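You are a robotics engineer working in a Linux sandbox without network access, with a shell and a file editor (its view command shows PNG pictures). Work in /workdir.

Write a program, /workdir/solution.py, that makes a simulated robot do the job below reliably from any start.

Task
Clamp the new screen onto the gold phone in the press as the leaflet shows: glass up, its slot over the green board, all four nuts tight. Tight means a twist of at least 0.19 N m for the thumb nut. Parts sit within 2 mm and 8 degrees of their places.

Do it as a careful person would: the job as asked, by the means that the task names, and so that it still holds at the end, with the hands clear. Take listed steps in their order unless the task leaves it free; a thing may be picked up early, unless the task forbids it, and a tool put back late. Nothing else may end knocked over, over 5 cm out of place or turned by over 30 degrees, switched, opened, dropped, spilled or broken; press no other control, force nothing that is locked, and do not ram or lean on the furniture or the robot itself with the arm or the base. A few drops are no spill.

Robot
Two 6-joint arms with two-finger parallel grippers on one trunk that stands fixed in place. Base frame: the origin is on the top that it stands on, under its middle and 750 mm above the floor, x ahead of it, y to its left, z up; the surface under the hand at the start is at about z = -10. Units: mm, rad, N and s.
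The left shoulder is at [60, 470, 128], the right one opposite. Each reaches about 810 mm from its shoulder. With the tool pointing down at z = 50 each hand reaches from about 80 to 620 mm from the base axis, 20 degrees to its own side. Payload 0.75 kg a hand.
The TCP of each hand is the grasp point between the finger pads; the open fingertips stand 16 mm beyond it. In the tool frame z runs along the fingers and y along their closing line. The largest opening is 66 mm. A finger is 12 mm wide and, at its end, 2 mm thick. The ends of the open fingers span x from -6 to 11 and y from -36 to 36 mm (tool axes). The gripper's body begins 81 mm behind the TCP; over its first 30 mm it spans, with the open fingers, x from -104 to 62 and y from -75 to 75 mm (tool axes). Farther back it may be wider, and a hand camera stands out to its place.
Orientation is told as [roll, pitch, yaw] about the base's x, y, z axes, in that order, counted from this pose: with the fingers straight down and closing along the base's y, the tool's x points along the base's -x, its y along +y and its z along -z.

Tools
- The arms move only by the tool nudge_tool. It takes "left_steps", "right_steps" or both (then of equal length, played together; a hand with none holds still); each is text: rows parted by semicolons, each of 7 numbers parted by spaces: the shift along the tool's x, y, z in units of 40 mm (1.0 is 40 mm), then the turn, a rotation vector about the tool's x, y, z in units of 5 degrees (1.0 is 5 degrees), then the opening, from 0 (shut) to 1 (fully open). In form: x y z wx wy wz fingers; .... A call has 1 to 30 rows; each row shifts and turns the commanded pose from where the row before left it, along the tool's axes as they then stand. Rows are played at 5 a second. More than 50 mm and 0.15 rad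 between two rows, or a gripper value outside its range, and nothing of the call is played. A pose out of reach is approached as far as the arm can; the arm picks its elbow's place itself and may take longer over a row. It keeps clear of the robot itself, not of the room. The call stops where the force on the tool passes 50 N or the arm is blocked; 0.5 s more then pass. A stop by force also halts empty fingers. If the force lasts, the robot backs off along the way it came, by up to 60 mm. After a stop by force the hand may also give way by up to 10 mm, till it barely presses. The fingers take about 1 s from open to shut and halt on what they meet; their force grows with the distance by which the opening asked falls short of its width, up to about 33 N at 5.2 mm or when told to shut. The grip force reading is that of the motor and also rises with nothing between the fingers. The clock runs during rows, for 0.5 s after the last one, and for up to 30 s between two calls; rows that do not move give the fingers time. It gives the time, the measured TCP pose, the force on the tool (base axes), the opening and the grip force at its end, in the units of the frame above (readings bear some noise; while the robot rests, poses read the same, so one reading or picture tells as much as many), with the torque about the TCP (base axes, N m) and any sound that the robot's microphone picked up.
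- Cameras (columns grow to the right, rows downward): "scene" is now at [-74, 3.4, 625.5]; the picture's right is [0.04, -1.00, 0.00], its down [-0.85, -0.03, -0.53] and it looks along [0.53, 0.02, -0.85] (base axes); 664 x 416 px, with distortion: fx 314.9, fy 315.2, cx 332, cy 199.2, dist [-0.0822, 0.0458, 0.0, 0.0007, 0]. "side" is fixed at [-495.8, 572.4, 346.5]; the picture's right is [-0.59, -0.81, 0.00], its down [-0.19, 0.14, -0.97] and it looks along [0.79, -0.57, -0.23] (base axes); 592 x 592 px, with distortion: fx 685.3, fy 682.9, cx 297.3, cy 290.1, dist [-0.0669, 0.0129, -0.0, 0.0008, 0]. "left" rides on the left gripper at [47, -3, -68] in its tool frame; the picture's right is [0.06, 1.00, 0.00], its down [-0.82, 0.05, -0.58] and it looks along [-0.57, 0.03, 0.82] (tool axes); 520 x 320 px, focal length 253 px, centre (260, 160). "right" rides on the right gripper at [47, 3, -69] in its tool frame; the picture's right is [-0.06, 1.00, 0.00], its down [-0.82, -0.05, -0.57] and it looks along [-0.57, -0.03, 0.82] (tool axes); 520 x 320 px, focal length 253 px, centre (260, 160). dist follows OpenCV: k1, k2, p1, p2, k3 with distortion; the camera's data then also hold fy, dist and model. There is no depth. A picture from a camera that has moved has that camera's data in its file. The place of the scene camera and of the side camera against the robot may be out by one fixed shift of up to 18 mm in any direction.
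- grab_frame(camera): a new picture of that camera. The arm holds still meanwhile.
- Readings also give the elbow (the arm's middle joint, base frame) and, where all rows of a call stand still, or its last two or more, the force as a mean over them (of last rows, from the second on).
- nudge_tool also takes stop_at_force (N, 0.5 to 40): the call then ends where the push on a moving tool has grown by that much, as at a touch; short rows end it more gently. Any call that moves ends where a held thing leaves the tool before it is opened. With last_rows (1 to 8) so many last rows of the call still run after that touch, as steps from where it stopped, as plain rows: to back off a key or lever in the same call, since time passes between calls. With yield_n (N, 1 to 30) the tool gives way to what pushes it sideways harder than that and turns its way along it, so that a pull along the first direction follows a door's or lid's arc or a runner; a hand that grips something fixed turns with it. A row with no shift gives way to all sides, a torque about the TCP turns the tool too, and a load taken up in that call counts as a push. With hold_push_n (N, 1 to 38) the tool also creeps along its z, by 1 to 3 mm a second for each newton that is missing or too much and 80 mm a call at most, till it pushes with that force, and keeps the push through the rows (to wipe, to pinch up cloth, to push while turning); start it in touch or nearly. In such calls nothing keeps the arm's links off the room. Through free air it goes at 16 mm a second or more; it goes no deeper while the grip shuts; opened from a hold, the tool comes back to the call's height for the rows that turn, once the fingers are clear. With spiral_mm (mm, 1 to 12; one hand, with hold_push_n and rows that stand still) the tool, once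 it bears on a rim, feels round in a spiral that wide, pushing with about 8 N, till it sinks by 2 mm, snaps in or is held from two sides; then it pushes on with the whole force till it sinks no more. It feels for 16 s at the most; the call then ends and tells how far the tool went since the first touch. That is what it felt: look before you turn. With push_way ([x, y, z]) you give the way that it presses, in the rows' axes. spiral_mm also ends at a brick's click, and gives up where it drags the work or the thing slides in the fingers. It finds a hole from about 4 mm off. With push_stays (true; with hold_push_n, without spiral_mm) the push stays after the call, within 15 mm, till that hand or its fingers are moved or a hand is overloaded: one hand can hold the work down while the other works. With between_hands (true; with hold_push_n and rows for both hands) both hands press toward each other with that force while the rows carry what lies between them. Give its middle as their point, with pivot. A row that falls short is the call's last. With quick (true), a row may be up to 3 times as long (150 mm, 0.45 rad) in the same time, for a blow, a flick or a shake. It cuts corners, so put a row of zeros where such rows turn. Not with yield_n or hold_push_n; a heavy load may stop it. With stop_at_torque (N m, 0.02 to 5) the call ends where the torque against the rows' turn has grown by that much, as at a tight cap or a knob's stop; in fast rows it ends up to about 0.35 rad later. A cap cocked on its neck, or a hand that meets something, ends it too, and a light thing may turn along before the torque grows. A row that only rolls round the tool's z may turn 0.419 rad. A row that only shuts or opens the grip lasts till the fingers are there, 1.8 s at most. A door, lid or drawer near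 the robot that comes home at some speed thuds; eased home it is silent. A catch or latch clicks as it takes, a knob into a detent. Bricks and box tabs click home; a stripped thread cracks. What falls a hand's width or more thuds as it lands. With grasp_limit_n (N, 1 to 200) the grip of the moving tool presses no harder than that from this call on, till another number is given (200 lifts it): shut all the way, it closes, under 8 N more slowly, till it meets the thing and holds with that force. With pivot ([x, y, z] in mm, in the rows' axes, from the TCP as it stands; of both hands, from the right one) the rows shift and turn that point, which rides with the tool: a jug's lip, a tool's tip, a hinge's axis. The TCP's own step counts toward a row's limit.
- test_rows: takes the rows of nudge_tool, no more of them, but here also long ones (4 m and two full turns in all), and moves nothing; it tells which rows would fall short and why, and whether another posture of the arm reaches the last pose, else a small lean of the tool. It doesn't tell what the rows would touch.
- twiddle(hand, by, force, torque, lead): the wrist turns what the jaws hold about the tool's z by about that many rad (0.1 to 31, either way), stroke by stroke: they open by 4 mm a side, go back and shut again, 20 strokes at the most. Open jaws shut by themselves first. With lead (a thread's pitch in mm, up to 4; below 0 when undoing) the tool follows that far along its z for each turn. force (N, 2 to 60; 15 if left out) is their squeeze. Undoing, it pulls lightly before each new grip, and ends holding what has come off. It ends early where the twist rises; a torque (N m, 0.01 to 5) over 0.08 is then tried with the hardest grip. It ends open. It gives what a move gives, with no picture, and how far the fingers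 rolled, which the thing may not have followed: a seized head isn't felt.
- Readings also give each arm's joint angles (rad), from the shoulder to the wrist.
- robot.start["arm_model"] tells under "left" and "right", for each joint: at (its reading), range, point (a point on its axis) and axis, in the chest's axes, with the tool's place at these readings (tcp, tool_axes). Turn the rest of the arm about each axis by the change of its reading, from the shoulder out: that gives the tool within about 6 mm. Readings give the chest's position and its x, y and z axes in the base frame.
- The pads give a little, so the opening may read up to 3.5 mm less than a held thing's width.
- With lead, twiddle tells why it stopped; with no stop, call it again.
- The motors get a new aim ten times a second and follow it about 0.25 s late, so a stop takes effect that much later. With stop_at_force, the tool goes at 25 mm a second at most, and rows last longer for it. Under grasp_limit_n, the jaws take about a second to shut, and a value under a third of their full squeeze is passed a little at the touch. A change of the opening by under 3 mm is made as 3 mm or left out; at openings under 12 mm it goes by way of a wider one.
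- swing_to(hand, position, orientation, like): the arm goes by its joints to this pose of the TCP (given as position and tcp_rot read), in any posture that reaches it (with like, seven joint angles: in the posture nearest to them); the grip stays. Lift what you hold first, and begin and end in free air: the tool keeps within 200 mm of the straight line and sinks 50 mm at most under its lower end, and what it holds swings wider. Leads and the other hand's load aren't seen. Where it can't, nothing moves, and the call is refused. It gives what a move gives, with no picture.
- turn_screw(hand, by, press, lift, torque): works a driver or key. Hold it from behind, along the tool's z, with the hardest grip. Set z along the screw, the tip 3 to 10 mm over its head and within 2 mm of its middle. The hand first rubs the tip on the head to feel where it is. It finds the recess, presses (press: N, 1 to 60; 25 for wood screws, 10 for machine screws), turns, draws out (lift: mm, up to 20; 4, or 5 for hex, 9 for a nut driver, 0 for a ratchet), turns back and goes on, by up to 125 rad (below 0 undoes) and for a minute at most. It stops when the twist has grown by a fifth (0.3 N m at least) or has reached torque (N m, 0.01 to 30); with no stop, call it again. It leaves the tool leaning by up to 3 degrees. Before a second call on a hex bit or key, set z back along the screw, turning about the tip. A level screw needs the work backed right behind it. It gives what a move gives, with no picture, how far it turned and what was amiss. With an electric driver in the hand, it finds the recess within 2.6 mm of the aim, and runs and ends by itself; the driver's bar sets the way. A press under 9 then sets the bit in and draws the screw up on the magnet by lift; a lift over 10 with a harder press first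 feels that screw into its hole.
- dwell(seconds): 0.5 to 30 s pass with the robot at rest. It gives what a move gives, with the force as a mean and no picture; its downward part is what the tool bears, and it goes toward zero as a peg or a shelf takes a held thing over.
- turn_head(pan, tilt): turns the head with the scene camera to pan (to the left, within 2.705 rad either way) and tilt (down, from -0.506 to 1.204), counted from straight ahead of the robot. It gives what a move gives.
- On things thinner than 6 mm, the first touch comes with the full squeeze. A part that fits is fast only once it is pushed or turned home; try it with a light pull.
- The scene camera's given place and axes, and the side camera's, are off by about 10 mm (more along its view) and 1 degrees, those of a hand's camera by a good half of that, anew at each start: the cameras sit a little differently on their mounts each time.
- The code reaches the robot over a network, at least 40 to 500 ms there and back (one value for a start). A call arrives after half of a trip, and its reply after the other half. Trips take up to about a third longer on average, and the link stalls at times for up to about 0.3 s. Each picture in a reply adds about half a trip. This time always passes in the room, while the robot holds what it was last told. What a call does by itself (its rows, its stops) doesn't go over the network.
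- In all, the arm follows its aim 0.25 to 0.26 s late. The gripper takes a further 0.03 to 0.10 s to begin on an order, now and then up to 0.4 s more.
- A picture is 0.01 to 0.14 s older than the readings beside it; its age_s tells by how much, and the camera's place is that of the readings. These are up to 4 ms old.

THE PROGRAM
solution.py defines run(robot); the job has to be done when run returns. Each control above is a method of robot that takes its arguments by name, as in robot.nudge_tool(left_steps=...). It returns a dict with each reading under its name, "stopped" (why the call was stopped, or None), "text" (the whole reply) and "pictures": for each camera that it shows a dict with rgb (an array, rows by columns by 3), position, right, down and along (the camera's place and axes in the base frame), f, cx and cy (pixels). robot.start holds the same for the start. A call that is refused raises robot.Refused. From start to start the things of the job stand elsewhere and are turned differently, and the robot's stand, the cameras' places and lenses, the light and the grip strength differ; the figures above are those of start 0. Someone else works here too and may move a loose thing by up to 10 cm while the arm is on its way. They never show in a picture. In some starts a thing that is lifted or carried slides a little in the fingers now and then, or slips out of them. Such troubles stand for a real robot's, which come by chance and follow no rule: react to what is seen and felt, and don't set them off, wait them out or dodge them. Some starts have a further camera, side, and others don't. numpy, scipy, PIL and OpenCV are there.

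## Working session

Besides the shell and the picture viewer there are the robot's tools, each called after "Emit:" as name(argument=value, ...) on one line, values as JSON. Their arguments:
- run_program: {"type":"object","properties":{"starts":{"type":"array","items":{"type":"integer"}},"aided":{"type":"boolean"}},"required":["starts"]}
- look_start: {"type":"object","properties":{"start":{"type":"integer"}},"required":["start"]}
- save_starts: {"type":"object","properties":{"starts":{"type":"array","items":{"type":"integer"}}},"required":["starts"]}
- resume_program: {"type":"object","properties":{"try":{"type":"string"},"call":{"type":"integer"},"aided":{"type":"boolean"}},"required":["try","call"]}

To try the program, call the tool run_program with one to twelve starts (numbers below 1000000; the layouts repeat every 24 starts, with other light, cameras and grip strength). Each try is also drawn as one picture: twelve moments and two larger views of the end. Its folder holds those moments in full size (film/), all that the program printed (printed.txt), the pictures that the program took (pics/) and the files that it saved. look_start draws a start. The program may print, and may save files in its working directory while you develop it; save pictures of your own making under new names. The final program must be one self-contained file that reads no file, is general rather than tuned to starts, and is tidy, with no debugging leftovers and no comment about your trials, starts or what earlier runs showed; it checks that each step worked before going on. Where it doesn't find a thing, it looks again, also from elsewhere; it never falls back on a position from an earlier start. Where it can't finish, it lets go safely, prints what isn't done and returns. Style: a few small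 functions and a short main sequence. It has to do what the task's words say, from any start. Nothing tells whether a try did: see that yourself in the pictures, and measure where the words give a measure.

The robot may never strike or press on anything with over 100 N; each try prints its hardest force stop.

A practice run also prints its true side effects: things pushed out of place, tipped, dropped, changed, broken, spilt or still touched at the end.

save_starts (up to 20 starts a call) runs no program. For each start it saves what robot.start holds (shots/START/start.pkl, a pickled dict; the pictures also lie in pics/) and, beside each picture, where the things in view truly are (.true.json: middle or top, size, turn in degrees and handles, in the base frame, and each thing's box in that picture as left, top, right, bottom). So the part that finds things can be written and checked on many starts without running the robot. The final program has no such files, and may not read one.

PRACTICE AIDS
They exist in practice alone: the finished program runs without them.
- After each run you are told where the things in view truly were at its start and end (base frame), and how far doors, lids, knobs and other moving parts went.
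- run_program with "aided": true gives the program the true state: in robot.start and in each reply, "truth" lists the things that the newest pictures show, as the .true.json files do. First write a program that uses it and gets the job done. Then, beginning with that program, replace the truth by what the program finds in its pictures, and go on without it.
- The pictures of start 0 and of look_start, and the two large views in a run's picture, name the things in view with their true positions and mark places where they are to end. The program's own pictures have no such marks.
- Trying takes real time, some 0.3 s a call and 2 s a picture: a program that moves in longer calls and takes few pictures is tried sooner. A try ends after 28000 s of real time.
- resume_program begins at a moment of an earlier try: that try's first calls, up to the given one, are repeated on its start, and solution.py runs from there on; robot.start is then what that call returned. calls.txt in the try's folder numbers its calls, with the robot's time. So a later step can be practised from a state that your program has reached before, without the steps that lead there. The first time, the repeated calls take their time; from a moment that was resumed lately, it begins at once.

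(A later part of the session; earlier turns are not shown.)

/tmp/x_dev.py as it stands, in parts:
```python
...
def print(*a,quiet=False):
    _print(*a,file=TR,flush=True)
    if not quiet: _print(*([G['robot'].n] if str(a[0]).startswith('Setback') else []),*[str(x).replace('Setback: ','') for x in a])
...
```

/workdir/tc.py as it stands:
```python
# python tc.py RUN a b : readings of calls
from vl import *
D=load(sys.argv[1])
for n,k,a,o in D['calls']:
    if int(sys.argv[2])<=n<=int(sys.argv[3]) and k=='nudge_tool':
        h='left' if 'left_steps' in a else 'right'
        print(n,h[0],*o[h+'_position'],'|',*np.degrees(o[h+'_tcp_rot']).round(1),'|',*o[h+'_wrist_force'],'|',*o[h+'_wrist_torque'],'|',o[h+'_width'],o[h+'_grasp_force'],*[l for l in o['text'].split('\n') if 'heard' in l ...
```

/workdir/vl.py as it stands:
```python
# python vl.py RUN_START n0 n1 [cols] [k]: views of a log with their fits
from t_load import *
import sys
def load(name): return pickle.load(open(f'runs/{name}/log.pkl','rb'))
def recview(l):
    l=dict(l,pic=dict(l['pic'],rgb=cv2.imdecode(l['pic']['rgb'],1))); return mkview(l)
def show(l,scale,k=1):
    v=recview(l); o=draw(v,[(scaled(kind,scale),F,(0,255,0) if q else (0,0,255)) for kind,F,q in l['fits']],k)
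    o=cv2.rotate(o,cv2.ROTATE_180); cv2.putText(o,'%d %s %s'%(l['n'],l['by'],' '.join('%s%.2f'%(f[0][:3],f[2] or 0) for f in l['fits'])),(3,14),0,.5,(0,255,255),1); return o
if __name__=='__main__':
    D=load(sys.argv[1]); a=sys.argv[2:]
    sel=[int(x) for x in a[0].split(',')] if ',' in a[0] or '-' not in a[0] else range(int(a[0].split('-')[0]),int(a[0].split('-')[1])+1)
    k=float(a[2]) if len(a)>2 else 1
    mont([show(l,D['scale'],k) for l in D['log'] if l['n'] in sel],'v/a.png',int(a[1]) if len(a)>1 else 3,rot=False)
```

Emit:
run_program(starts=[96,17,55,63,49,23,50,47,8,12,31,36], aided=true)

```text
start 96: the program ran to its end; ended at 2386 s after 1082 calls; force stops 0; side effects: none; picture: runs/060_start96/film.png
truly, at the start (base frame, mm): press base middle [305.0, 21.0, 25.0], turned -90.0 degrees; brass peg middle [257.0, 131.0, 8.0], turned 27.0 degrees; brass peg middle [337.0, 261.0, -4.0], turned -63.0 degrees; brass peg middle [314.0, 326.0, 8.0], turned 31.0 degrees; brass peg middle [50.0, 199.0, 8.0], turned -168.0 degrees; brass peg middle [516.0, 330.0, 8.0], turned -102.0 degrees; brass peg middle [292.0, -109.0, 8.0], turned 102.0 degrees; gold phone middle [178.0, -165.0, -6.0], turned 21.0 degrees; new screen middle [290.0, -234.0, 3.0], turned 5.0 degrees; blue rubber pad middle [241.0, -406.0, -7.0], turned -68.0 degrees; pressure plate middle [370.0, -291.0, -5.0], turned 6.0 degrees; red clamp bar middle [511.0, -216.0, -5.0], turned 19.0 degrees; red clamp bar middle [392.0, -159.0, -5.0], turned 0.0 degrees; yellow washer middle [308.0, 241.0, -7.0], turned -84.0 degrees; yellow washer middle [412.0, 119.0, -7.0], turned -171.0 degrees; yellow washer middle [161.0, 73.0, -7.0], turned -8.0 degrees
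truly, at the end (base frame, mm): press base middle [307.0, 20.0, 25.0], turned -88.0 degrees; brass peg middle [341.0, 69.0, 11.0], turned 47.0 degrees; brass peg middle [392.0, 514.0, -4.0], turned -31.0 degrees; brass peg middle [271.0, 66.0, 11.0], turned -134.0 degrees; brass peg middle [305.0, 86.0, 11.0], turned 43.0 degrees; brass peg middle [274.0, -29.0, 11.0], turned 61.0 degrees; brass peg middle [309.0, -46.0, 11.0], turned 107.0 degrees; gold phone middle [308.0, 19.0, 10.0], turned 91.0 degrees; new screen middle [290.0, -234.0, 3.0], turned 5.0 degrees; blue rubber pad middle [241.0, -406.0, -7.0], turned -68.0 degrees; pressure plate middle [370.0, -291.0, -5.0], turned 6.0 degrees; red clamp bar middle [511.0, -216.0, -5.0], turned 19.0 degrees; red clamp bar middle [392.0, -159.0, -5.0], turned 0.0 degrees; yellow washer middle [308.0, 241.0, -7.0], turned -84.0 degrees; yellow washer middle [412.0, 119.0, -7.0], turned -171.0 degrees; yellow washer middle [161.0, 73.0, -7.0], turned -8.0 degrees
   250 toppled peg [343. 266.] q0.74 left 0.72 [4. 0. 0.] cost 6.1 RELAY [410.  35.]
EJECT 405 6 -> 4 phone open m1 F2 grip<new<<lambda><release [(78, 52, 19, 91), (53, -98, 6, 90)]
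  STOCK 411 7 -> 5
   412 toppled peg [363. -59.] q0.70 right -0.15 [-2.  0. -2.] cost 12.1 RELAY [410.   15.8]
   439 toppled peg [411.  32.] q0.75 left 0.6 [4. 0. 0.] cost 7.3 RELAY [410. -35.]
EJECT 532 5 -> 4 peg open m1 F6 grip<new<<lambda><release [(-146, 14, 6, 90), (53, -98, 6, 90)]
   601 toppled peg [212. -33.] q0.74 left 0 [4. 0. 0.] cost 3.9 RELAY [410.   15.8]
   625 toppled peg [410.  35.] q0.73 left 0.6 [4. 0. 0.] cost 7.2 RELAY [410. -35.]
   !! note 734 heard: thud
EJECT 734 5 -> 4 peg open m1 F4 grip<new<<lambda><release [(-334, 64, 16, 131), (-175, 28, 6, 90)]
  STOCK 740 7 -> 5
   740 toppled peg [330. 198.] q0.76 left 0 [4. 0. 0.] cost 3.7 RELAY [410.   15.8]
   804 toppled peg [407.  37.] q0.83 left 0.72 [4. 0. 0.] cost 6.3 RELAY [410. -35.]
826 no grasp takes a peg to its place.
910 the peg does not go in.
   989 toppled peg [285.  18.] q0.29 left 0 [4. 0. 0.] cost 8.9 RELAY [410.   15.8]
1028 no grasp takes a peg to its place.
   1069 toppled peg [330.   3.] q0.27 left 0.3 [4. 0. 0.] cost 11.6 RELAY [410.   15.8]
TIME LIMIT
end: fitted 6 call 1082 t 2601 cpu 546

start 17: the program ran to its end; ended at 2325 s after 1444 calls; force stops 0; side effects: none; picture: runs/060_start17/film.png
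truly, at the start (base frame, mm): press base middle [283.0, -45.0, 30.0], turned -92.0 degrees; brass peg middle [339.0, 108.0, 11.0], turned -125.0 degrees; brass peg middle [177.0, -16.0, 11.0], turned -6.0 degrees; brass peg middle [386.0, -13.0, 11.0], turned -120.0 degrees; brass peg middle [84.0, 130.0, 11.0], turned -56.0 degrees; brass peg middle [468.0, 16.0, 11.0], turned -67.0 degrees; brass peg middle [115.0, -45.0, 11.0], turned -115.0 degrees; gold phone middle [129.0, -214.0, -3.0], turned -60.0 degrees; new screen middle [275.0, -284.0, 4.0], turned 15.0 degrees; blue rubber pad middle [247.0, -419.0, -4.0], turned 96.0 degrees; pressure plate middle [433.0, -466.0, -2.0], turned -107.0 degrees; red clamp bar middle [452.0, -187.0, -2.0], turned -178.0 degrees; red clamp bar middle [385.0, -304.0, -2.0], turned -170.0 degrees; yellow washer middle [424.0, -63.0, -4.0], turned -21.0 degrees; yellow washer middle [71.0, 138.0, -4.0], turned -25.0 degrees; yellow washer middle [132.0, 154.0, -4.0], turned 63.0 degrees
truly, at the end (base frame, mm): press base middle [283.0, -45.0, 30.0], turned -92.0 degrees; brass peg middle [285.0, 28.0, 16.0], turned -137.0 degrees; brass peg middle [281.0, -118.0, 16.0], turned 13.0 degrees; brass peg middle [319.0, -99.0, 16.0], turned -103.0 degrees; brass peg middle [323.0, 6.0, 16.0], turned -17.0 degrees; brass peg middle [243.0, -97.0, 16.0], turned 14.0 degrees; brass peg middle [246.0, 9.0, 16.0], turned -171.0 degrees; gold phone middle [283.0, -44.0, 15.0], turned -92.0 degrees; new screen middle [283.0, -46.0, 20.0], turned -91.0 degrees; blue rubber pad middle [247.0, -419.0, -4.0], turned 96.0 degrees; pressure plate middle [433.0, -466.0, -2.0], turned -107.0 degrees; red clamp bar middle [452.0, -187.0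, -2.0], turned -178.0 degrees; red clamp bar middle [385.0, -304.0, -2.0], turned -170.0 degrees; yellow washer middle [424.0, -63.0, -4.0], turned -21.0 degrees; yellow washer middle [71.0, 138.0, -4.0], turned -25.0 degrees; yellow washer middle [132.0, 154.0, -4.0], turned 63.0 degrees
cycles [('peg', 6), ('phone', 13), ('screen', 11)]
end: fitted 8 call 1444 t 2374 cpu 190

start 55: the program ran to its end; ended at 2067 s after 1647 calls; force stops 1, the hardest at 66 N; side effects: none; picture: runs/060_start55/film.png
truly, at the start (base frame, mm): press base middle [275.0, -86.0, 37.0], turned -98.0 degrees; brass peg middle [132.0, -196.0, 18.0], turned 50.0 degrees; brass peg middle [169.0, 45.0, 18.0], turned 120.0 degrees; brass peg middle [357.0, 94.0, 18.0], turned -45.0 degrees; brass peg middle [400.0, 111.0, 18.0], turned 163.0 degrees; brass peg middle [142.0, 114.0, 18.0], turned 112.0 degrees; brass peg middle [354.0, -223.0, 18.0], turned 138.0 degrees; gold phone middle [40.0, -139.0, 4.0], turned -83.0 degrees; new screen middle [206.0, -330.0, 12.0], turned 6.0 degrees; blue rubber pad middle [248.0, -496.0, 3.0], turned 109.0 degrees; pressure plate middle [516.0, -495.0, 5.0], turned -145.0 degrees; red clamp bar middle [381.0, -95.0, 5.0], turned -6.0 degrees; red clamp bar middle [408.0, -281.0, 5.0], turned -1.0 degrees; yellow washer middle [219.0, -232.0, 3.0], turned 89.0 degrees; yellow washer middle [92.0, 190.0, 3.0], turned 60.0 degrees; yellow washer middle [289.0, 221.0, 3.0], turned -103.0 degrees
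truly, at the end (base frame, mm): press base middle [275.0, -86.0, 37.0], turned -98.0 degrees; brass peg middle [285.0, -15.0, 22.0], turned 6.0 degrees; brass peg middle [306.0, -142.0, 22.0], turned 106.0 degrees; brass peg middle [320.0, -39.0, 22.0], turned -24.0 degrees; brass peg middle [231.0, -132.0, 22.0], turned 116.0 degrees; brass peg middle [245.0, -29.0, 22.0], turned 67.0 degrees; brass peg middle [265.0, -157.0, 22.0], turned 160.0 degrees; gold phone middle [275.0, -85.0, 21.0], turned -98.0 degrees; new screen middle [275.0, -87.0, 27.0], turned -98.0 degrees; blue rubber pad middle [248.0, -496.0, 3.0], turned 109.0 degrees; pressure plate middle [516.0, -495.0, 5.0], turned -145.0 degrees; red clamp bar middle [381.0, -95.0, 5.0], turned -6.0 degrees; red clamp bar middle [408.0, -281.0, 5.0], turned -1.0 degrees; yellow washer middle [219.0, -232.0, 3.0], turned 89.0 degrees; yellow washer middle [92.0, 190.0, 3.0], turned 60.0 degrees; yellow washer middle [289.0, 221.0, 3.0], turned -103.0 degrees
   !! stopped 755  row 14 (right hand): the held thing left the tool; the commanded pose is now th
   !! stopped 762  row 1 (right hand): the force on the tool passed its limit at 66 N (the reading
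   !! stopped 1360  row 4 (right hand): the held thing left the tool; the commanded pose is now the
   !! stopped 1440  row 12 (right hand): the held thing left the tool; the commanded pose is now th
   !! stopped 1499  row 5 (right hand): the held thing left the tool; the commanded pose is now the
cycles [('peg', 6), ('phone', 17), ('screen', 15)]
end: fitted 8 call 1647 t 2308 cpu 181

start 63: the program ran to its end; ended at 2002 s after 1325 calls; force stops 0; side effects: none; picture: runs/060_start63/film.png
truly, at the start (base frame, mm): press base middle [191.0, -33.0, 38.0], turned 171.0 degrees; brass peg middle [412.0, -32.0, 19.0], turned 143.0 degrees; brass peg middle [394.0, 26.0, 19.0], turned 124.0 degrees; brass peg middle [70.0, 134.0, 19.0], turned 118.0 degrees; brass peg middle [424.0, 174.0, 19.0], turned -14.0 degrees; brass peg middle [321.0, -140.0, 19.0], turned 93.0 degrees; brass peg middle [361.0, 371.0, 19.0], turned 68.0 degrees; gold phone middle [540.0, -408.0, 4.0], turned 51.0 degrees; new screen middle [218.0, -295.0, 12.0], turned -26.0 degrees; blue rubber pad middle [415.0, -408.0, 3.0], turned 85.0 degrees; pressure plate middle [65.0, -267.0, 5.0], turned -73.0 degrees; red clamp bar middle [411.0, -137.0, 5.0], turned 6.0 degrees; red clamp bar middle [541.0, -241.0, 5.0], turned -88.0 degrees; yellow washer middle [154.0, 261.0, 3.0], turned -40.0 degrees; yellow washer middle [294.0, 260.0, 3.0], turned -97.0 degrees; yellow washer middle [428.0, 111.0, 3.0], turned 100.0 degrees
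truly, at the end (base frame, mm): press base middle [191.0, -33.0, 38.0], turned 171.0 degrees; brass peg middle [237.0, -79.0, 23.0], turned -56.0 degrees; brass peg middle [249.0, -3.0, 23.0], turned -52.0 degrees; brass peg middle [119.0, -22.0, 23.0], turned 158.0 degrees; brass peg middle [144.0, 13.0, 23.0], turned 35.0 degrees; brass peg middle [264.0, -45.0, 23.0], turned 126.0 degrees; brass peg middle [132.0, -64.0, 23.0], turned 37.0 degrees; gold phone middle [190.0, -34.0, 22.0], turned -9.0 degrees; new screen middle [192.0, -34.0, 27.0], turned -8.0 degrees; blue rubber pad middle [415.0, -408.0, 3.0], turned 85.0 degrees; pressure plate middle [65.0, -267.0, 5.0], turned -73.0 degrees; red clamp bar middle [411.0, -137.0, 5.0], turned 6.0 degrees; red clamp bar middle [541.0, -241.0, 5.0], turned -88.0 degrees; yellow washer middle [154.0, 261.0, 3.0], turned -40.0 degrees; yellow washer middle [294.0, 260.0, 3.0], turned -97.0 degrees; yellow washer middle [428.0, 111.0, 3.0], turned 100.0 degrees
cycles [('peg', 6), ('phone', 13), ('screen', 10)]
end: fitted 8 call 1325 t 2308 cpu 278

start 49: the program ran to its end; ended at 2408 s after 1450 calls; force stops 0; side effects: none; picture: runs/060_start49/film.png
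truly, at the start (base frame, mm): press base middle [211.0, -217.0, 37.0], turned 5.0 degrees; brass peg middle [361.0, 48.0, 25.0], turned 147.0 degrees; brass peg middle [370.0, -60.0, 19.0], turned -156.0 degrees; brass peg middle [335.0, -33.0, 19.0], turned -43.0 degrees; brass peg middle [406.0, -243.0, 19.0], turned 1.0 degrees; brass peg middle [349.0, -206.0, 19.0], turned -97.0 degrees; brass peg middle [297.0, 102.0, 19.0], turned 158.0 degrees; gold phone middle [317.0, -345.0, 4.0], turned -14.0 degrees; new screen middle [339.0, -448.0, 12.0], turned 0.0 degrees; blue rubber pad middle [177.0, -592.0, 3.0], turned 63.0 degrees; pressure plate middle [518.0, -446.0, 5.0], turned 12.0 degrees; red clamp bar middle [462.0, -122.0, 5.0], turned -149.0 degrees; red clamp bar middle [468.0, -323.0, 5.0], turned 32.0 degrees; yellow washer middle [461.0, 6.0, 3.0], turned -158.0 degrees; yellow washer middle [144.0, 42.0, 3.0], turned -31.0 degrees; yellow washer middle [368.0, 46.0, 3.0], turned -106.0 degrees
truly, at the end (base frame, mm): press base middle [211.0, -217.0, 37.0], turned 5.0 degrees; brass peg middle [162.0, -260.0, 23.0], turned 81.0 degrees; brass peg middle [155.0, -184.0, 23.0], turned -176.0 degrees; brass peg middle [283.0, -211.0, 23.0], turned -50.0 degrees; brass peg middle [139.0, -224.0, 23.0], turned 19.0 degrees; brass peg middle [260.0, -175.0, 23.0], turned 18.0 degrees; brass peg middle [266.0, -251.0, 23.0], turned -47.0 degrees; gold phone middle [238.0, -358.0, 4.0], turned 35.0 degrees; new screen middle [211.0, -217.0, 19.0], turned 6.0 degrees; blue rubber pad middle [177.0, -592.0, 3.0], turned 63.0 degrees; pressure plate middle [518.0, -446.0, 5.0], turned 12.0 degrees; red clamp bar middle [462.0, -122.0, 5.0],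 turned -149.0 degrees; red clamp bar middle [468.0, -323.0, 5.0], turned 32.0 degrees; yellow washer middle [461.0, 6.0, 3.0], turned -158.0 degrees; yellow washer middle [144.0, 42.0, 3.0], turned -31.0 degrees; yellow washer middle [368.0, 46.0, 3.0], turned -106.0 degrees
1204 the screen does not lie on its seat.
1249 the screen does not lie on its seat.
1299 the screen does not lie on its seat.
1352 the screen does not lie on its seat.
1397 the screen does not lie on its seat.
1443 the screen does not lie on its seat.
TIME LIMIT
end: fitted 7 call 1450 t 2600 cpu 219 ph1.2 sc1.6

start 23: the program ran to its end; ended at 2107 s after 1104 calls; force stops 0; side effects: none; picture: runs/060_start23/film.png
truly, at the start (base frame, mm): press base middle [341.0, -26.0, 30.0], turned 81.0 degrees; brass peg middle [120.0, -33.0, 12.0], turned -163.0 degrees; brass peg middle [444.0, -103.0, 12.0], turned -70.0 degrees; brass peg middle [425.0, 239.0, 12.0], turned 179.0 degrees; brass peg middle [482.0, 181.0, 12.0], turned 87.0 degrees; brass peg middle [161.0, -55.0, 12.0], turned 34.0 degrees; brass peg middle [257.0, 330.0, 12.0], turned 45.0 degrees; gold phone middle [157.0, -175.0, -3.0], turned 169.0 degrees; new screen middle [201.0, -278.0, 5.0], turned -8.0 degrees; blue rubber pad middle [237.0, -444.0, -4.0], turned 137.0 degrees; pressure plate middle [421.0, -341.0, -2.0], turned -173.0 degrees; red clamp bar middle [112.0, 66.0, -2.0], turned -23.0 degrees; red clamp bar middle [368.0, -225.0, -2.0], turned -99.0 degrees; yellow washer middle [189.0, 188.0, -4.0], turned -1.0 degrees; yellow washer middle [94.0, 171.0, -4.0], turned 172.0 degrees; yellow washer middle [337.0, 115.0, -4.0], turned -76.0 degrees
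truly, at the end (base frame, mm): press base middle [341.0, -27.0, 30.0], turned 81.0 degrees; brass peg middle [295.0, -73.0, 16.0], turned -84.0 degrees; brass peg middle [330.0, -98.0, 16.0], turned -25.0 degrees; brass peg middle [351.0, 44.0, 16.0], turned 158.0 degrees; brass peg middle [386.0, 19.0, 16.0], turned 69.0 degrees; brass peg middle [370.0, -84.0, 16.0], turned -21.0 degrees; brass peg middle [311.0, 31.0, 16.0], turned -54.0 degrees; gold phone middle [340.0, -26.0, 15.0], turned -99.0 degrees; new screen middle [341.0, -27.0, 20.0], turned -100.0 degrees; blue rubber pad middle [237.0, -444.0, -4.0], turned 137.0 degrees; pressure plate middle [421.0, -341.0, -2.0], turned -173.0 degrees; red clamp bar middle [112.0, 66.0, -2.0], turned -23.0 degrees; red clamp bar middle [368.0, -225.0, -2.0], turned -99.0 degrees; yellow washer middle [189.0, 188.0, -4.0], turned -1.0 degrees; yellow washer middle [94.0, 171.0, -4.0], turned 172.0 degrees; yellow washer middle [337.0, 115.0, -4.0], turned -76.0 degrees
   !! stopped 615  row 4 (right hand): the held thing left the tool; the commanded pose is now the
615 the right arm was stopped: stopped in row 4 (right hand): the held thing left the tool; the commanded pose is now the measured one.
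cycles [('peg', 6), ('phone', 12), ('screen', 9)]
end: fitted 8 call 1104 t 2344 cpu 245

start 50: the program ran to its end; ended at 1707 s after 4024 calls; force stops 0; side effects: none; picture: runs/060_start50/film.png
truly, at the start (base frame, mm): press base middle [179.0, 31.0, 33.0], turned -174.0 degrees; brass peg middle [473.0, 37.0, 16.0], turned -177.0 degrees; brass peg middle [62.0, 61.0, 16.0], turned -87.0 degrees; brass peg middle [171.0, 261.0, 16.0], turned 62.0 degrees; brass peg middle [289.0, 133.0, 16.0], turned -94.0 degrees; brass peg middle [458.0, 306.0, 16.0], turned -29.0 degrees; brass peg middle [230.0, 308.0, 16.0], turned -116.0 degrees; gold phone middle [179.0, -127.0, 3.0], turned -179.0 degrees; new screen middle [236.0, -243.0, 11.0], turned 3.0 degrees; blue rubber pad middle [203.0, -380.0, 2.0], turned -55.0 degrees; pressure plate middle [497.0, -313.0, 4.0], turned -105.0 degrees; red clamp bar middle [349.0, -154.0, 4.0], turned -172.0 degrees; red clamp bar middle [468.0, -119.0, 4.0], turned -176.0 degrees; yellow washer middle [72.0, 326.0, 2.0], turned -62.0 degrees; yellow washer middle [317.0, 349.0, 2.0], turned 48.0 degrees; yellow washer middle [344.0, 164.0, 2.0], turned 92.0 degrees
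truly, at the end (base frame, mm): press base middle [179.0, 31.0, 33.0], turned -174.0 degrees; brass peg middle [222.0, 69.0, 20.0], turned 10.0 degrees; brass peg middle [115.0, 25.0, 20.0], turned 174.0 degrees; brass peg middle [129.0, 60.0, 20.0], turned 92.0 degrees; brass peg middle [242.0, 37.0, 20.0], turned -118.0 degrees; brass peg middle [228.0, 2.0, 20.0], turned 173.0 degrees; brass peg middle [136.0, -8.0, 20.0], turned -71.0 degrees; gold phone middle [240.0, -106.0, 3.0], turned -180.0 degrees; new screen middle [236.0, -243.0, 11.0], turned 3.0 degrees; blue rubber pad middle [203.0, -380.0, 2.0], turned -55.0 degrees; pressure plate middle [497.0, -313.0, 4.0], turned -105.0 degrees; red clamp bar middle [349.0, -154.0, 4.0], turned -172.0 degrees; red clamp bar middle [468.0, -119.0, 4.0], turned -176.0 degrees; yellow washer middle [72.0, 326.0, 2.0], turned -62.0 degrees; yellow washer middle [317.0, 349.0, 2.0], turned 48.0 degrees; yellow washer middle [344.0, 164.0, 2.0], turned 92.0 degrees
316 the peg does not go in.
1091 the phone is not under the hand.
2613 the fingers do not get round the phone.
cycles [('peg', 7), ('phone', 11), ('screen', 0)]
end: fitted 6 call 4024 t 2388 cpu 415

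start 47: the program ran to its end; ended at 2158 s after 1066 calls; force stops 0; side effects: none; picture: runs/060_start47/film.png
truly, at the start (base frame, mm): press base middle [341.0, -26.0, 30.0], turned 81.0 degrees; brass peg middle [120.0, -33.0, 12.0], turned -163.0 degrees; brass peg middle [444.0, -103.0, 12.0], turned -70.0 degrees; brass peg middle [425.0, 239.0, 12.0], turned 179.0 degrees; brass peg middle [482.0, 181.0, 12.0], turned 87.0 degrees; brass peg middle [161.0, -55.0, 12.0], turned 34.0 degrees; brass peg middle [257.0, 330.0, 12.0], turned 45.0 degrees; gold phone middle [157.0, -175.0, -3.0], turned 169.0 degrees; new screen middle [201.0, -278.0, 5.0], turned -8.0 degrees; blue rubber pad middle [237.0, -444.0, -4.0], turned 137.0 degrees; pressure plate middle [421.0, -341.0, -2.0], turned -173.0 degrees; red clamp bar middle [112.0, 66.0, -2.0], turned -23.0 degrees; red clamp bar middle [368.0, -225.0, -2.0], turned -99.0 degrees; yellow washer middle [189.0, 188.0, -4.0], turned -1.0 degrees; yellow washer middle [94.0, 171.0, -4.0], turned 172.0 degrees; yellow washer middle [337.0, 115.0, -4.0], turned -76.0 degrees
truly, at the end (base frame, mm): press base middle [341.0, -26.0, 30.0], turned 81.0 degrees; brass peg middle [295.0, -72.0, 16.0], turned 5.0 degrees; brass peg middle [329.0, -97.0, 16.0], turned 129.0 degrees; brass peg middle [351.0, 44.0, 16.0], turned 96.0 degrees; brass peg middle [386.0, 19.0, 16.0], turned 6.0 degrees; brass peg middle [370.0, -83.0, 16.0], turned 7.0 degrees; brass peg middle [311.0, 31.0, 16.0], turned -113.0 degrees; gold phone middle [341.0, -27.0, 15.0], turned -99.0 degrees; new screen middle [201.0, -278.0, 5.0], turned -8.0 degrees; blue rubber pad middle [237.0, -444.0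, -4.0], turned 137.0 degrees; pressure plate middle [421.0, -341.0, -2.0], turned -173.0 degrees; red clamp bar middle [112.0, 66.0, -2.0], turned -23.0 degrees; red clamp bar middle [368.0, -225.0, -2.0], turned -99.0 degrees; yellow washer middle [189.0, 188.0, -4.0], turned -1.0 degrees; yellow washer middle [94.0, 171.0, -4.0], turned 172.0 degrees; yellow washer middle [337.0, 115.0, -4.0], turned -76.0 degrees
   !! stopped 592  row 14 (right hand): the held thing left the tool; the commanded pose is now th
592 the right arm was stopped: stopped in row 14 (right hand): the held thing left the tool; the commanded pose is now the measured one.
643 no loose phone is in view.
685 no loose phone is in view.
727 no loose phone is in view.
769 no loose phone is in view.
811 no loose phone is in view.
853 no loose phone is in view.
895 no loose phone is in view.
937 no loose phone is in view.
979 no loose phone is in view.
1021 no loose phone is in view.
1063 no loose phone is in view.
Stopping, since a step failed again and again.
Not done: a phone is not in its place; a screen is not in its place; a pad is not in its place; a plate is not in its place; a bar is not in its place; a washer is not in its place; a nut is not in its place; the nuts are not all tight.
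end: fitted 6 call 1066 t 2461 cpu 617 ph1.4

start 8: the program ran to its end; ended at 2381 s after 1199 calls; force stops 0; side effects: none; picture: runs/060_start8/film.png
truly, at the start (base frame, mm): press base middle [288.0, -22.0, 31.0], turned -91.0 degrees; brass peg middle [474.0, 194.0, 14.0], turned 121.0 degrees; brass peg middle [404.0, -67.0, 14.0], turned 38.0 degrees; brass peg middle [180.0, -59.0, 14.0], turned 40.0 degrees; brass peg middle [148.0, 68.0, 14.0], turned -78.0 degrees; brass peg middle [351.0, 161.0, 14.0], turned -115.0 degrees; brass peg middle [355.0, 103.0, 14.0], turned -170.0 degrees; gold phone middle [350.0, -178.0, 1.0], turned -13.0 degrees; new screen middle [224.0, -317.0, 9.0], turned 36.0 degrees; blue rubber pad middle [259.0, -457.0, 0.0], turned 161.0 degrees; pressure plate middle [485.0, -408.0, 1.0], turned -52.0 degrees; red clamp bar middle [417.0, 8.0, 1.0], turned -135.0 degrees; red clamp bar middle [84.0, -138.0, 1.0], turned 151.0 degrees; yellow washer middle [338.0, -253.0, 0.0], turned -33.0 degrees; yellow washer middle [359.0, 317.0, 0.0], turned -115.0 degrees; yellow washer middle [445.0, 153.0, 0.0], turned 160.0 degrees
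truly, at the end (base frame, mm): press base middle [288.0, -22.0, 31.0], turned -91.0 degrees; brass peg middle [254.0, 26.0, 17.0], turned 33.0 degrees; brass peg middle [287.0, -86.0, 17.0], turned 44.0 degrees; brass peg middle [253.0, -68.0, 17.0], turned 79.0 degrees; brass peg middle [321.0, -69.0, 17.0], turned -76.0 degrees; brass peg middle [289.0, 43.0, 17.0], turned -107.0 degrees; brass peg middle [323.0, 25.0, 17.0], turned -170.0 degrees; gold phone middle [312.0, -129.0, 21.0], turned 113.0 degrees; new screen middle [481.0, -291.0, -2.0], turned -142.0 degrees; blue rubber pad middle [259.0, -457.0, 0.0], turned 161.0 degrees; pressure plate middle [485.0, -408.0, 1.0], turned -52.0 degrees; red clamp bar middle [417.0, 8.0, 1.0], turned -135.0 degrees; red clamp bar middle [84.0, -138.0, 1.0], turned 151.0 degrees; yellow washer middle [338.0, -253.0, 0.0], turned -33.0 degrees; yellow washer middle [359.0, 317.0, 0.0], turned -115.0 degrees; yellow washer middle [445.0, 153.0, 0.0], turned 160.0 degrees
338 the phone is not under the hand.
   !! stopped 456  row 6 (right hand): the held thing left the tool; the commanded pose is now the
456 the right arm was stopped: stopped in row 6 (right hand): the held thing left the tool; the commanded pose is now the measured one.
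   493 phone [ 363. -123.] q0.89 right 0.3 [18.  0.  0.] cost 7.7 RELAY [ 235. -210.]
   !! stopped 800  row 12 (right hand): the held thing left the tool; the commanded pose is now th
   !! note 800 heard: thud
904 the phone lies too far off in the hand.
   !! stopped 1032  row 11 (right hand): the held thing left the tool; the commanded pose is now th
  STOCK 1046 7 -> 6
   1081 toppled peg [277. -94.] q0.38 right 0 [4. 0. 0.] cost 14.0 RELAY [375.  -53.9]
   1121 toppled peg [561.  12.] q0.40 left 0.72 [4. 0. 0.] cost 9.3 RELAY [375. -35.]
   1161 toppled peg [ 341. -151.] q0.44 right 0.6 [4. 0. 0.] cost 8.2 RELAY [375. -35.]
   1199 toppled peg [ 289. -152.] q0.37 right 0.6 [4. 0. 0.] cost 11.9 RELAY [375. -35.]
TIME LIMIT
end: fitted 6 call 1199 t 2602 cpu 559 ph1.3

start 12: the program ran to its end; ended at 2411 s after 1278 calls; force stops 0; side effects: none; picture: runs/060_start12/film.png
truly, at the start (base frame, mm): press base middle [254.0, -18.0, 31.0], turned -90.0 degrees; brass peg middle [302.0, 374.0, 12.0], turned -161.0 degrees; brass peg middle [323.0, 211.0, 12.0], turned -137.0 degrees; brass peg middle [112.0, 212.0, 12.0], turned 175.0 degrees; brass peg middle [269.0, 341.0, 12.0], turned 164.0 degrees; brass peg middle [312.0, 93.0, 12.0], turned 161.0 degrees; brass peg middle [144.0, 16.0, 12.0], turned 93.0 degrees; gold phone middle [65.0, -163.0, -3.0], turned -126.0 degrees; new screen middle [236.0, -192.0, 5.0], turned -9.0 degrees; blue rubber pad middle [326.0, -425.0, -4.0], turned 86.0 degrees; pressure plate middle [516.0, -262.0, -2.0], turned -56.0 degrees; red clamp bar middle [413.0, -24.0, -2.0], turned -106.0 degrees; red clamp bar middle [380.0, -216.0, -2.0], turned 6.0 degrees; yellow washer middle [386.0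, 153.0, -4.0], turned -165.0 degrees; yellow washer middle [93.0, -35.0, -4.0], turned -74.0 degrees; yellow washer middle [331.0, 137.0, -4.0], turned -38.0 degrees
truly, at the end (base frame, mm): press base middle [254.0, -18.0, 31.0], turned -90.0 degrees; brass peg middle [216.0, -71.0, 16.0], turned 33.0 degrees; brass peg middle [255.0, 56.0, 16.0], turned -173.0 degrees; brass peg middle [293.0, 35.0, 16.0], turned 139.0 degrees; brass peg middle [216.0, 36.0, 16.0], turned 134.0 degrees; brass peg middle [293.0, -71.0, 16.0], turned 92.0 degrees; brass peg middle [254.0, -91.0, 16.0], turned 61.0 degrees; gold phone middle [255.0, -17.0, 15.0], turned -90.0 degrees; new screen middle [236.0, -192.0, 5.0], turned -9.0 degrees; blue rubber pad middle [326.0, -425.0, -4.0], turned 86.0 degrees; pressure plate middle [516.0, -262.0, -2.0], turned -56.0 degrees; red clamp bar middle [413.0, -24.0, -2.0], turned -106.0 degrees; red clamp bar middle [380.0, -216.0, -2.0], turned 6.0 degrees; yellow washer middle [386.0, 153.0, -4.0], turned -165.0 degrees; yellow washer middle [93.0, -35.0, -4.0], turned -74.0 degrees; yellow washer middle [331.0, 137.0, -4.0], turned -38.0 degrees
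EJECT 736 6 -> 5 phone open m1 F2 grip<new<<lambda><release [(52, -2, 33, 90)]
  STOCK 741 7 -> 6
   777 toppled peg [256. -70.] q0.48 left 0 [4. 0. 0.] cost 8.3 RELAY [375.   48.7]
   839 toppled peg [378.  71.] q0.66 left 0.72 [4. 0. 0.] cost 6.6 RELAY [445.  35.]
979 the peg does not go in.
   1035 toppled peg [345.  22.] q0.61 right 0 [4. 0. 0.] cost 9.0 RELAY [ 445.  -126.3]
1045 the fingers do not get round the peg.
   1052 toppled peg [344.  22.] q0.61 right 0 [4. 0. 0.] cost 10.3 RELAY [ 445.  -126.3]
   1111 toppled peg [ 445. -103.] q0.75 left 0.72 [4. 0. 0.] cost 8.4 RELAY [375.  35.]
cycles [('peg', 12), ('phone', 8), ('screen', 0)]
end: fitted 7 call 1278 t 2432 cpu 354

start 31: the program ran to its end; ended at 2145 s after 1312 calls; force stops 0; side effects: none; picture: runs/060_start31/film.png
truly, at the start (base frame, mm): press base middle [275.0, -86.0, 37.0], turned -98.0 degrees; brass peg middle [132.0, -196.0, 18.0], turned 50.0 degrees; brass peg middle [169.0, 45.0, 18.0], turned 120.0 degrees; brass peg middle [357.0, 94.0, 18.0], turned -45.0 degrees; brass peg middle [400.0, 111.0, 18.0], turned 163.0 degrees; brass peg middle [142.0, 114.0, 18.0], turned 112.0 degrees; brass peg middle [354.0, -223.0, 18.0], turned 138.0 degrees; gold phone middle [40.0, -139.0, 4.0], turned -83.0 degrees; new screen middle [206.0, -330.0, 12.0], turned 6.0 degrees; blue rubber pad middle [248.0, -496.0, 3.0], turned 109.0 degrees; pressure plate middle [516.0, -495.0, 5.0], turned -145.0 degrees; red clamp bar middle [381.0, -95.0, 5.0], turned -6.0 degrees; red clamp bar middle [408.0, -281.0, 5.0], turned -1.0 degrees; yellow washer middle [219.0, -232.0, 3.0], turned 89.0 degrees; yellow washer middle [92.0, 190.0, 3.0], turned 60.0 degrees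; yellow washer middle [289.0, 221.0, 3.0], turned -103.0 degrees
truly, at the end (base frame, mm): press base middle [275.0, -86.0, 37.0], turned -98.0 degrees; brass peg middle [284.0, -15.0, 22.0], turned 39.0 degrees; brass peg middle [305.0, -142.0, 22.0], turned 95.0 degrees; brass peg middle [319.0, -40.0, 22.0], turned -64.0 degrees; brass peg middle [230.0, -133.0, 22.0], turned 160.0 degrees; brass peg middle [244.0, -30.0, 22.0], turned 68.0 degrees; brass peg middle [265.0, -157.0, 22.0], turned 158.0 degrees; gold phone middle [274.0, -86.0, 21.0], turned -98.0 degrees; new screen middle [274.0, -86.0, 27.0], turned -98.0 degrees; blue rubber pad middle [248.0, -496.0, 3.0], turned 109.0 degrees; pressure plate middle [516.0, -495.0, 5.0], turned -145.0 degrees; red clamp bar middle [381.0, -95.0, 5.0], turned -6.0 degrees; red clamp bar middle [408.0, -281.0, 5.0], turned -1.0 degrees; yellow washer middle [219.0, -232.0, 3.0], turned 89.0 degrees; yellow washer middle [92.0, 190.0, 3.0], turned 60.0 degrees; yellow washer middle [289.0, 221.0, 3.0], turned -103.0 degrees
cycles [('peg', 6), ('phone', 21), ('screen', 14)]
end: fitted 8 call 1312 t 2341 cpu 98

start 36: the program ran to its end; ended at 2168 s after 1547 calls; force stops 0; side effects: none; picture: runs/060_start36/film.png
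truly, at the start (base frame, mm): press base middle [254.0, -18.0, 31.0], turned -90.0 degrees; brass peg middle [302.0, 374.0, 12.0], turned -161.0 degrees; brass peg middle [324.0, 211.0, 12.0], turned -137.0 degrees; brass peg middle [112.0, 212.0, 12.0], turned 175.0 degrees; brass peg middle [269.0, 341.0, 12.0], turned 164.0 degrees; brass peg middle [312.0, 93.0, 12.0], turned 161.0 degrees; brass peg middle [144.0, 16.0, 12.0], turned 93.0 degrees; gold phone middle [65.0, -163.0, -3.0], turned -126.0 degrees; new screen middle [236.0, -192.0, 5.0], turned -9.0 degrees; blue rubber pad middle [326.0, -425.0, -4.0], turned 86.0 degrees; pressure plate middle [516.0, -262.0, -2.0], turned -56.0 degrees; red clamp bar middle [413.0, -25.0, -2.0], turned -106.0 degrees; red clamp bar middle [379.0, -216.0, -2.0], turned 6.0 degrees; yellow washer middle [387.0, 153.0, -4.0], turned -165.0 degrees; yellow washer middle [93.0, -35.0, -4.0], turned -74.0 degrees; yellow washer middle [331.0, 137.0, -4.0], turned -38.0 degrees
truly, at the end (base frame, mm): press base middle [254.0, -18.0, 31.0], turned -90.0 degrees; brass peg middle [215.0, -71.0, 16.0], turned -41.0 degrees; brass peg middle [216.0, 36.0, 16.0], turned 135.0 degrees; brass peg middle [254.0, 56.0, 16.0], turned -165.0 degrees; brass peg middle [293.0, -71.0, 16.0], turned 103.0 degrees; brass peg middle [254.0, -91.0, 16.0], turned 135.0 degrees; brass peg middle [293.0, 35.0, 16.0], turned 105.0 degrees; gold phone middle [280.0, -278.0, -3.0], turned -180.0 degrees; new screen middle [269.0, -278.0, 2.0], turned -180.0 degrees; blue rubber pad middle [326.0, -425.0, -4.0], turned 86.0 degrees; pressure plate middle [516.0, -262.0, -2.0], turned -56.0 degrees; red clamp bar middle [413.0, -25.0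, -2.0], turned -106.0 degrees; red clamp bar middle [379.0, -216.0, -2.0], turned 6.0 degrees; yellow washer middle [387.0, 153.0, -4.0], turned -165.0 degrees; yellow washer middle [93.0, -35.0, -4.0], turned -74.0 degrees; yellow washer middle [331.0, 137.0, -4.0], turned -38.0 degrees
   !! stopped 633  row 9 (right hand): the held thing left the tool; the commanded pose is now the
cycles [('peg', 6), ('phone', 24), ('screen', 15)]
end: fitted 7 call 1547 t 2440 cpu 121
```

```bash
cd /workdir; python tc.py 060_start55 755 763; cat > t104.py <<'E'
import pickle,glob,numpy as np
np.set_printoptions(suppress=True,precision=1,linewidth=200)
for s in (96,12):
    R=pickle.load(open(f'runs/060_start{s}/R.pkl','rb'))
    for r in R:
        a,b=r['s'][:2]
        if r['at'][2]>3 and (s==96 or a['seated']>b['seated']):
            print(s,r['n'],r['part'],r['pre'],r['F'],r['at'],(r['h'][1]-r['h'][0]),a['seated'],b['seated'],a['pegs'][:,3])
            if a['seated']>b['seated']: print('   ',a['pegs'][:,:3].round().ravel(),'\n   ',b['pegs'][:,:3].round().ravel(),a['press'],b['press'],a['phone'],b['phone'])
E
python t104.py; python tc.py 060_start96 399 406
```

```text
755 r 277.2 -89.2 64.4 | -0.2 -7.6 86.6 | -2.0 -2.6 0.2 | -0.04 -0.01 0.0 | 19.1 0.1 18rows
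756 r 336.7 -283.2 121.0 | 1.1 -7.9 94.4 | 6.4 5.0 0.0 | -0.03 -0.1 -0.07 | 0.4 0.1 22rows
757 r 339.1 -283.1 46.2 | 0.7 -8.1 94.4 | 0.6 1.3 3.0 | -0.1 0.08 -0.07 | 0.4 0.2 7rows
759 r 338.9 -284.3 27.6 | 0.3 -8.0 94.4 | 1.7 -0.1 4.1 | -0.07 0.05 -0.06 | 0.4 0.0 5rows
760 r 338.9 -284.3 15.9 | 0.4 -8.0 94.5 | 1.3 -0.8 6.3 | -0.08 0.02 -0.12 | 0.4 0.0 5rows
761 r 338.9 -284.3 15.9 | 0.4 -8.0 94.5 | 1.1 -0.4 5.5 | -0.07 0.12 -0.17 | 0.4 0.1 2rows 3
762 r 313.3 -284.5 18.2 | 4.4 -7.2 94.4 | -4.5 -1.4 0.0 | 0.02 0.0 -0.07 | 53.8 0.0 2rows
763 r 313.6 -284.7 99.0 | 4.6 -6.8 94.3 | -0.6 0.0 -4.5 | 0.13 -0.02 0.08 | 65.9 0.1 7rows
96 117 peg 14.8 [5.0, 0.3, -5.0] [64.7 -0.5  3.3] [ 0.2 -0.6 -0.2] 1 1 [ 0. 90.  0.  0.  0.  0.]
96 147 peg 9.0 [1.7, 2.7, -5.2] [-65.4  -0.    3.2] [-0.6 -0.2 -2. ] 2 2 [ 0. 90.  0.  0.  0.  0.]
96 208 peg 12.3 [3.9, 0.2, -4.8] [48.  34.6  6.6] [-0.4  1.2 -0. ] 4 4 [ 0. 90.  3.  0.  0.  0.]
96 333 peg 10.9 [5.6, 1.3, -3.9] [-48.4 -34.9   5.5] [ 0.7 -1.  -0.1] 6 6 [0. 2. 0. 0. 0. 0.]
96 403 phone 2.1 [1.6, 0.8, -5.0] [-0.8  0.5 17.1] [-0.2 -0.4 -1.5] 6 4 [0. 0. 0. 0. 6. 0.]
    [-47.  35.  21.  49.  34.  21. -48. -34.  21. -66.   0.  21.  48. -36.  22.  66.  -1.  21.] 
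    [-47.  35.  21.  79.  53.  19. -48. -34.  21. -66.   0.  21.  53. -99.   6.  66.  -0.  21.] ([306.0, 20.0, 25.0], -89.0) ([306.0, 20.0, 25.0], -89.0) [([305.0, 20.0, 11.0], 0)] [([306.0, 19.0, 10.0], 0)]
96 433 peg 2.1 [5.4, 7.3, -3.5] [  -5.8 -101.4    5.1] [-0.2 -3.1  0.4] 4 4 [ 0. 88.  0.  0. 90.  0.]
96 530 peg 9.5 [6.0, 4.9, -6.0] [-47.4 -34.4   4.9] [ 0.2 -0.2  0.1] 5 4 [ 0.  0.  0.  0. 90.  0.]
    [-47.  35.  21.  49.  35.  23. -48. -34.  21. -66.   0.  21.  53. -99.   6.  66.   1.  21.] 
    [ -47.   35.   21.   48.   35.   21.  -48.  -34.   21. -147.   15.    6.   53.  -99.    6.   66.    1.   21.] ([306.0, 20.0, 25.0], -89.0) ([306.0, 20.0, 25.0], -89.0) [([306.0, 20.0, 10.0], 0)] [([304.0, 22.0, 10.0], 0)]
96 619 peg 9.5 [3.1, 1.7, -2.4] [  -5.2 -101.5    5.8] [-0.2  0.2 -0. ] 4 4 [ 0.  0.  0. 90. 89.  0.]
96 732 peg 10.6 [4.2, 3.1, -4.5] [-47.6  35.1   6.1] [-1.4  0.9  0.2] 5 4 [ 0.  0.  0. 90.  0.  0.]
    [ -47.   35.   21.   48.   35.   21.  -48.  -34.   21. -176.   26.    6.   48.  -34.   25.   66.    1.   21.] 
    [ -48.   36.   21. -335.   65.   16.  -48.  -33.   21. -175.   28.    6.   48.  -35.   21.   66.   -0.   21.] ([306.0, 20.0, 25.0], -89.0) ([307.0, 20.0, 25.0], -88.0) [([307.0, 24.0, 10.0], 0)] [([307.0, 33.0, 10.0], 0)]
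96 761 peg 10.6 [4.3, 0.7, -5.1] [  -7.5 -100.1    7.8] [ 0.5 -0.3 -0.1] 4 4 [ 0. 90.  0. 90.  0.  0.]
12 734 phone 6.4 [2.1, 1.1, -5.0] [ 1.6 -0.9 18.4] [ 0.2  0.9 -0. ] 6 5 [0. 6. 0. 0. 4. 0.]
    [ 53. -38.  23. -75.   1.  24. -53.  39.  23. -54. -38.  23.  53.  39.  23.  73.   0.  23.] 
    [ 52.  -2.  33. -73.   1.  23. -53.  39.  23. -54. -38.  23.  53.  38.  23.  73.   0.  23.] ([254.0, -18.0, 31.0], -90.0) ([254.0, -18.0, 31.0], -90.0) [([256.0, -16.0, 15.0], 0)] [([255.0, -18.0, 15.0], 0)]
400 r 305.6 21.6 41.8 | -2.6 -6.7 93.9 | 2.0 1.8 2.8 | -0.14 0.02 -0.07 | 56.2 18.2 5rows
401 r 305.6 22.0 30.3 | -2.6 -6.7 93.9 | 1.0 2.8 2.6 | -0.15 0.0 -0.03 | 56.2 18.1 5rows
402 r 305.3 21.1 20.9 | -2.6 -6.8 93.9 | 1.2 1.9 2.1 | -0.13 -0.01 -0.07 | 56.2 17.6 5rows
403 r 305.2 21.1 20.8 | -2.6 -6.7 93.9 | -0.3 -0.2 1.7 | -0.01 -0.03 -0.04 | 56.2 17.2 5rows
404 r 304.7 21.5 20.6 | -2.5 -6.8 94.1 | 0.2 0.4 1.6 | -0.09 -0.07 -0.05 | 56.6 4.1 2rows 3
405 r 304.5 21.0 19.1 | -2.5 -6.9 94.1 | 0.3 -0.2 0.8 | 0.07 -0.01 -0.1 | 66.1 0.0 2rows
406 r 304.0 20.9 91.7 | -2.6 -6.8 93.8 | 0.2 -2.1 -5.0 | 0.11 0.04 0.12 | 66.1 0.1 7rows
```

```bash
cd /workdir && cat > t105.py <<'E'
import pickle,glob,numpy as np,collections
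np.set_printoptions(suppress=True,precision=1,linewidth=200)
C=collections.defaultdict(list)
for f in glob.glob('runs/060_*/R.pkl'):
    for r in pickle.load(open(f,'rb')):
        a,b=r['s'][:2]
        if abs(r['at'][:2]).max()>80 or not a: continue
        if r['part']=='peg': d=(a['pegs'][:,2]-b['pegs'][:,2]); d=d[abs(d)<7].max(); key='peg'+('+ph' if a['phone'] and np.hypot(*np.subtract(a['phone'][0][0],a['press'][0])[:2])<20 else '')
        elif a[r['part']]: d=a[r['part']][0][0][2]-b[r['part']][0][0][2]; key=r['part']+str(r['mode'])+('c' if r['cyc'] else 'first')
        C[key].append((d,a['pegs'][a['pegs'][:,3]<15,3].max(),r['F'][0],(r['h'][1]-r['h'][0])[2]))
for k in sorted(C):
    A=np.array(C[k]); print(k,len(A),'drop',sorted(collections.Counter(A[:,0].astype(int).tolist()).items()),'tilt>2: %.2f'%(A[:,1]>2).mean(),'F',np.percentile(A[:,2],[10,50,90]),'dz',np.percentile(A[:,3],[10,50,90]))
E
python t105.py; ./tt 060_start96 724 735; ./tt 060_start96 524 533
```

```text
peg 72 drop [(0, 65), (1, 7)] tilt>2: 0.07 F [1.8 4.7 6.2] dz [-2.  -0.2  0. ]
peg+ph 4 drop [(0, 1), (1, 1), (2, 1), (5, 1)] tilt>2: 0.25 F [4.6 5.8 6. ] dz [0.1 0.1 0.2]
phone0c 43 drop [(0, 36), (1, 7)] tilt>2: 0.07 F [2.3 3.7 5.7] dz [-1.2 -0.7 -0.1]
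phone1c 38 drop [(0, 32), (1, 5), (2, 1)] tilt>2: 0.18 F [1.8 3.6 5.6] dz [-1.5 -0.3  0. ]
phone1first 45 drop [(0, 42), (1, 3)] tilt>2: 0.18 F [1.4 3.2 6.3] dz [-1.3 -0.3  0. ]
screen0c 35 drop [(-1, 1), (0, 27), (1, 4), (2, 1), (3, 1), (6, 1)] tilt>2: 0.20 F [2.2 3.3 6.7] dz [-1.2 -0.1  0.1]
screen1c 34 drop [(0, 20), (1, 13), (2, 1)] tilt>2: 0.44 F [0.5 3.3 7.3] dz [-1.  -0.1  0.1]
screen1first 17 drop [(0, 3), (1, 1), (2, 2), (3, 1), (4, 4), (7, 1), (8, 1), (9, 2), (10, 1), (11, 1)] tilt>2: 0.24 F [1.1 3.  6.2] dz [-1.4 -0.   0.2]
 725 trim [ 0.4 -0.1] moved [ 0.3 -0.2]
 726 lower z27.7 [ 0.5 -0. 3.4 0. -0. 0. ] F [-1.3 -0.5 5. ]
 727 lower z25.7 [ 0. -0.7 4.6 -0.1 0.1 -0. ] F [ 0. -0.8 6.9]
 728 lower z23.7 [ 1.4 -0.1 1.5 0. -0.2 -0.1] F [1.3 2.2 3.5]
 729 lower z19.6 [ 0.1 0.3 4.5 -0.1 0.1 -0. ] F [-1.6 -1.4 7. ]
 730 lower z17.6 [ 0.4 0.8 6.5 0. -0.1 0.1] F [-1.5 -0.6 10.6]
 731 load 0.77 0.87 0.86 [ -2.3 -0.3 -18. ] pitch -0.2
 732 rest z22.5 [-0.1 -0.6 1.5 -0.3 0.2 0. ] F [-3.7 -5.2 3.1]
 733 grip 11.0 5.5
 !! note 734 heard: thud
EJECT 734 5 -> 4 peg open m1 F4 grip<new<<lambda><release [(-334, 64, 16, 131), (-175, 28, 6, 90)]
 734 grip 22.8 0.1
 735 move z86.0 [ 0. 0.3 1. -0.5 0. 0.1] F [-1.9 -2.6 -4.5]
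 524 lower z27.0 [ 0.5 0.2 4.8 0.2 -0.2 0. ] F [1.6 1. 6.1]
 525 lower z25.0 [ 0. 1.4 3.6 0.4 -0.2 0.1] F [0.7 0.8 2.7]
 526 lower z20.9 [ 0.5 -0.2 3.4 -0.1 -0.1 -0. ] F [0.8 1.8 4.8]
 527 lower z18.9 [ 0.2 -0.1 5.4 0. -0. 0.3] F [-0.4 0.2 6.6]
 528 lower z16.9 [ 0.1 0.3 7.3 0.1 -0.1 0.2] F [-0.1 -0.7 9.5]
 529 load 0.85 0.85 0.85 [ -1.8 -0.2 -19. ] pitch -0.5
 530 rest z22.8 [-0.1 0.2 1.4 -0. 0. 0. ] F [1.7 1.1 6.5]
 531 grip 10.6 5.1
EJECT 532 5 -> 4 peg open m1 F6 grip<new<<lambda><release [(-146, 14, 6, 90), (53, -98, 6, 90)]
 532 grip 22.8 0.1
 533 move z86.0 [-1.3 -0.7 1.2 -0.3 0.1 0.1] F [-0.5 0.4 -6. ]
```

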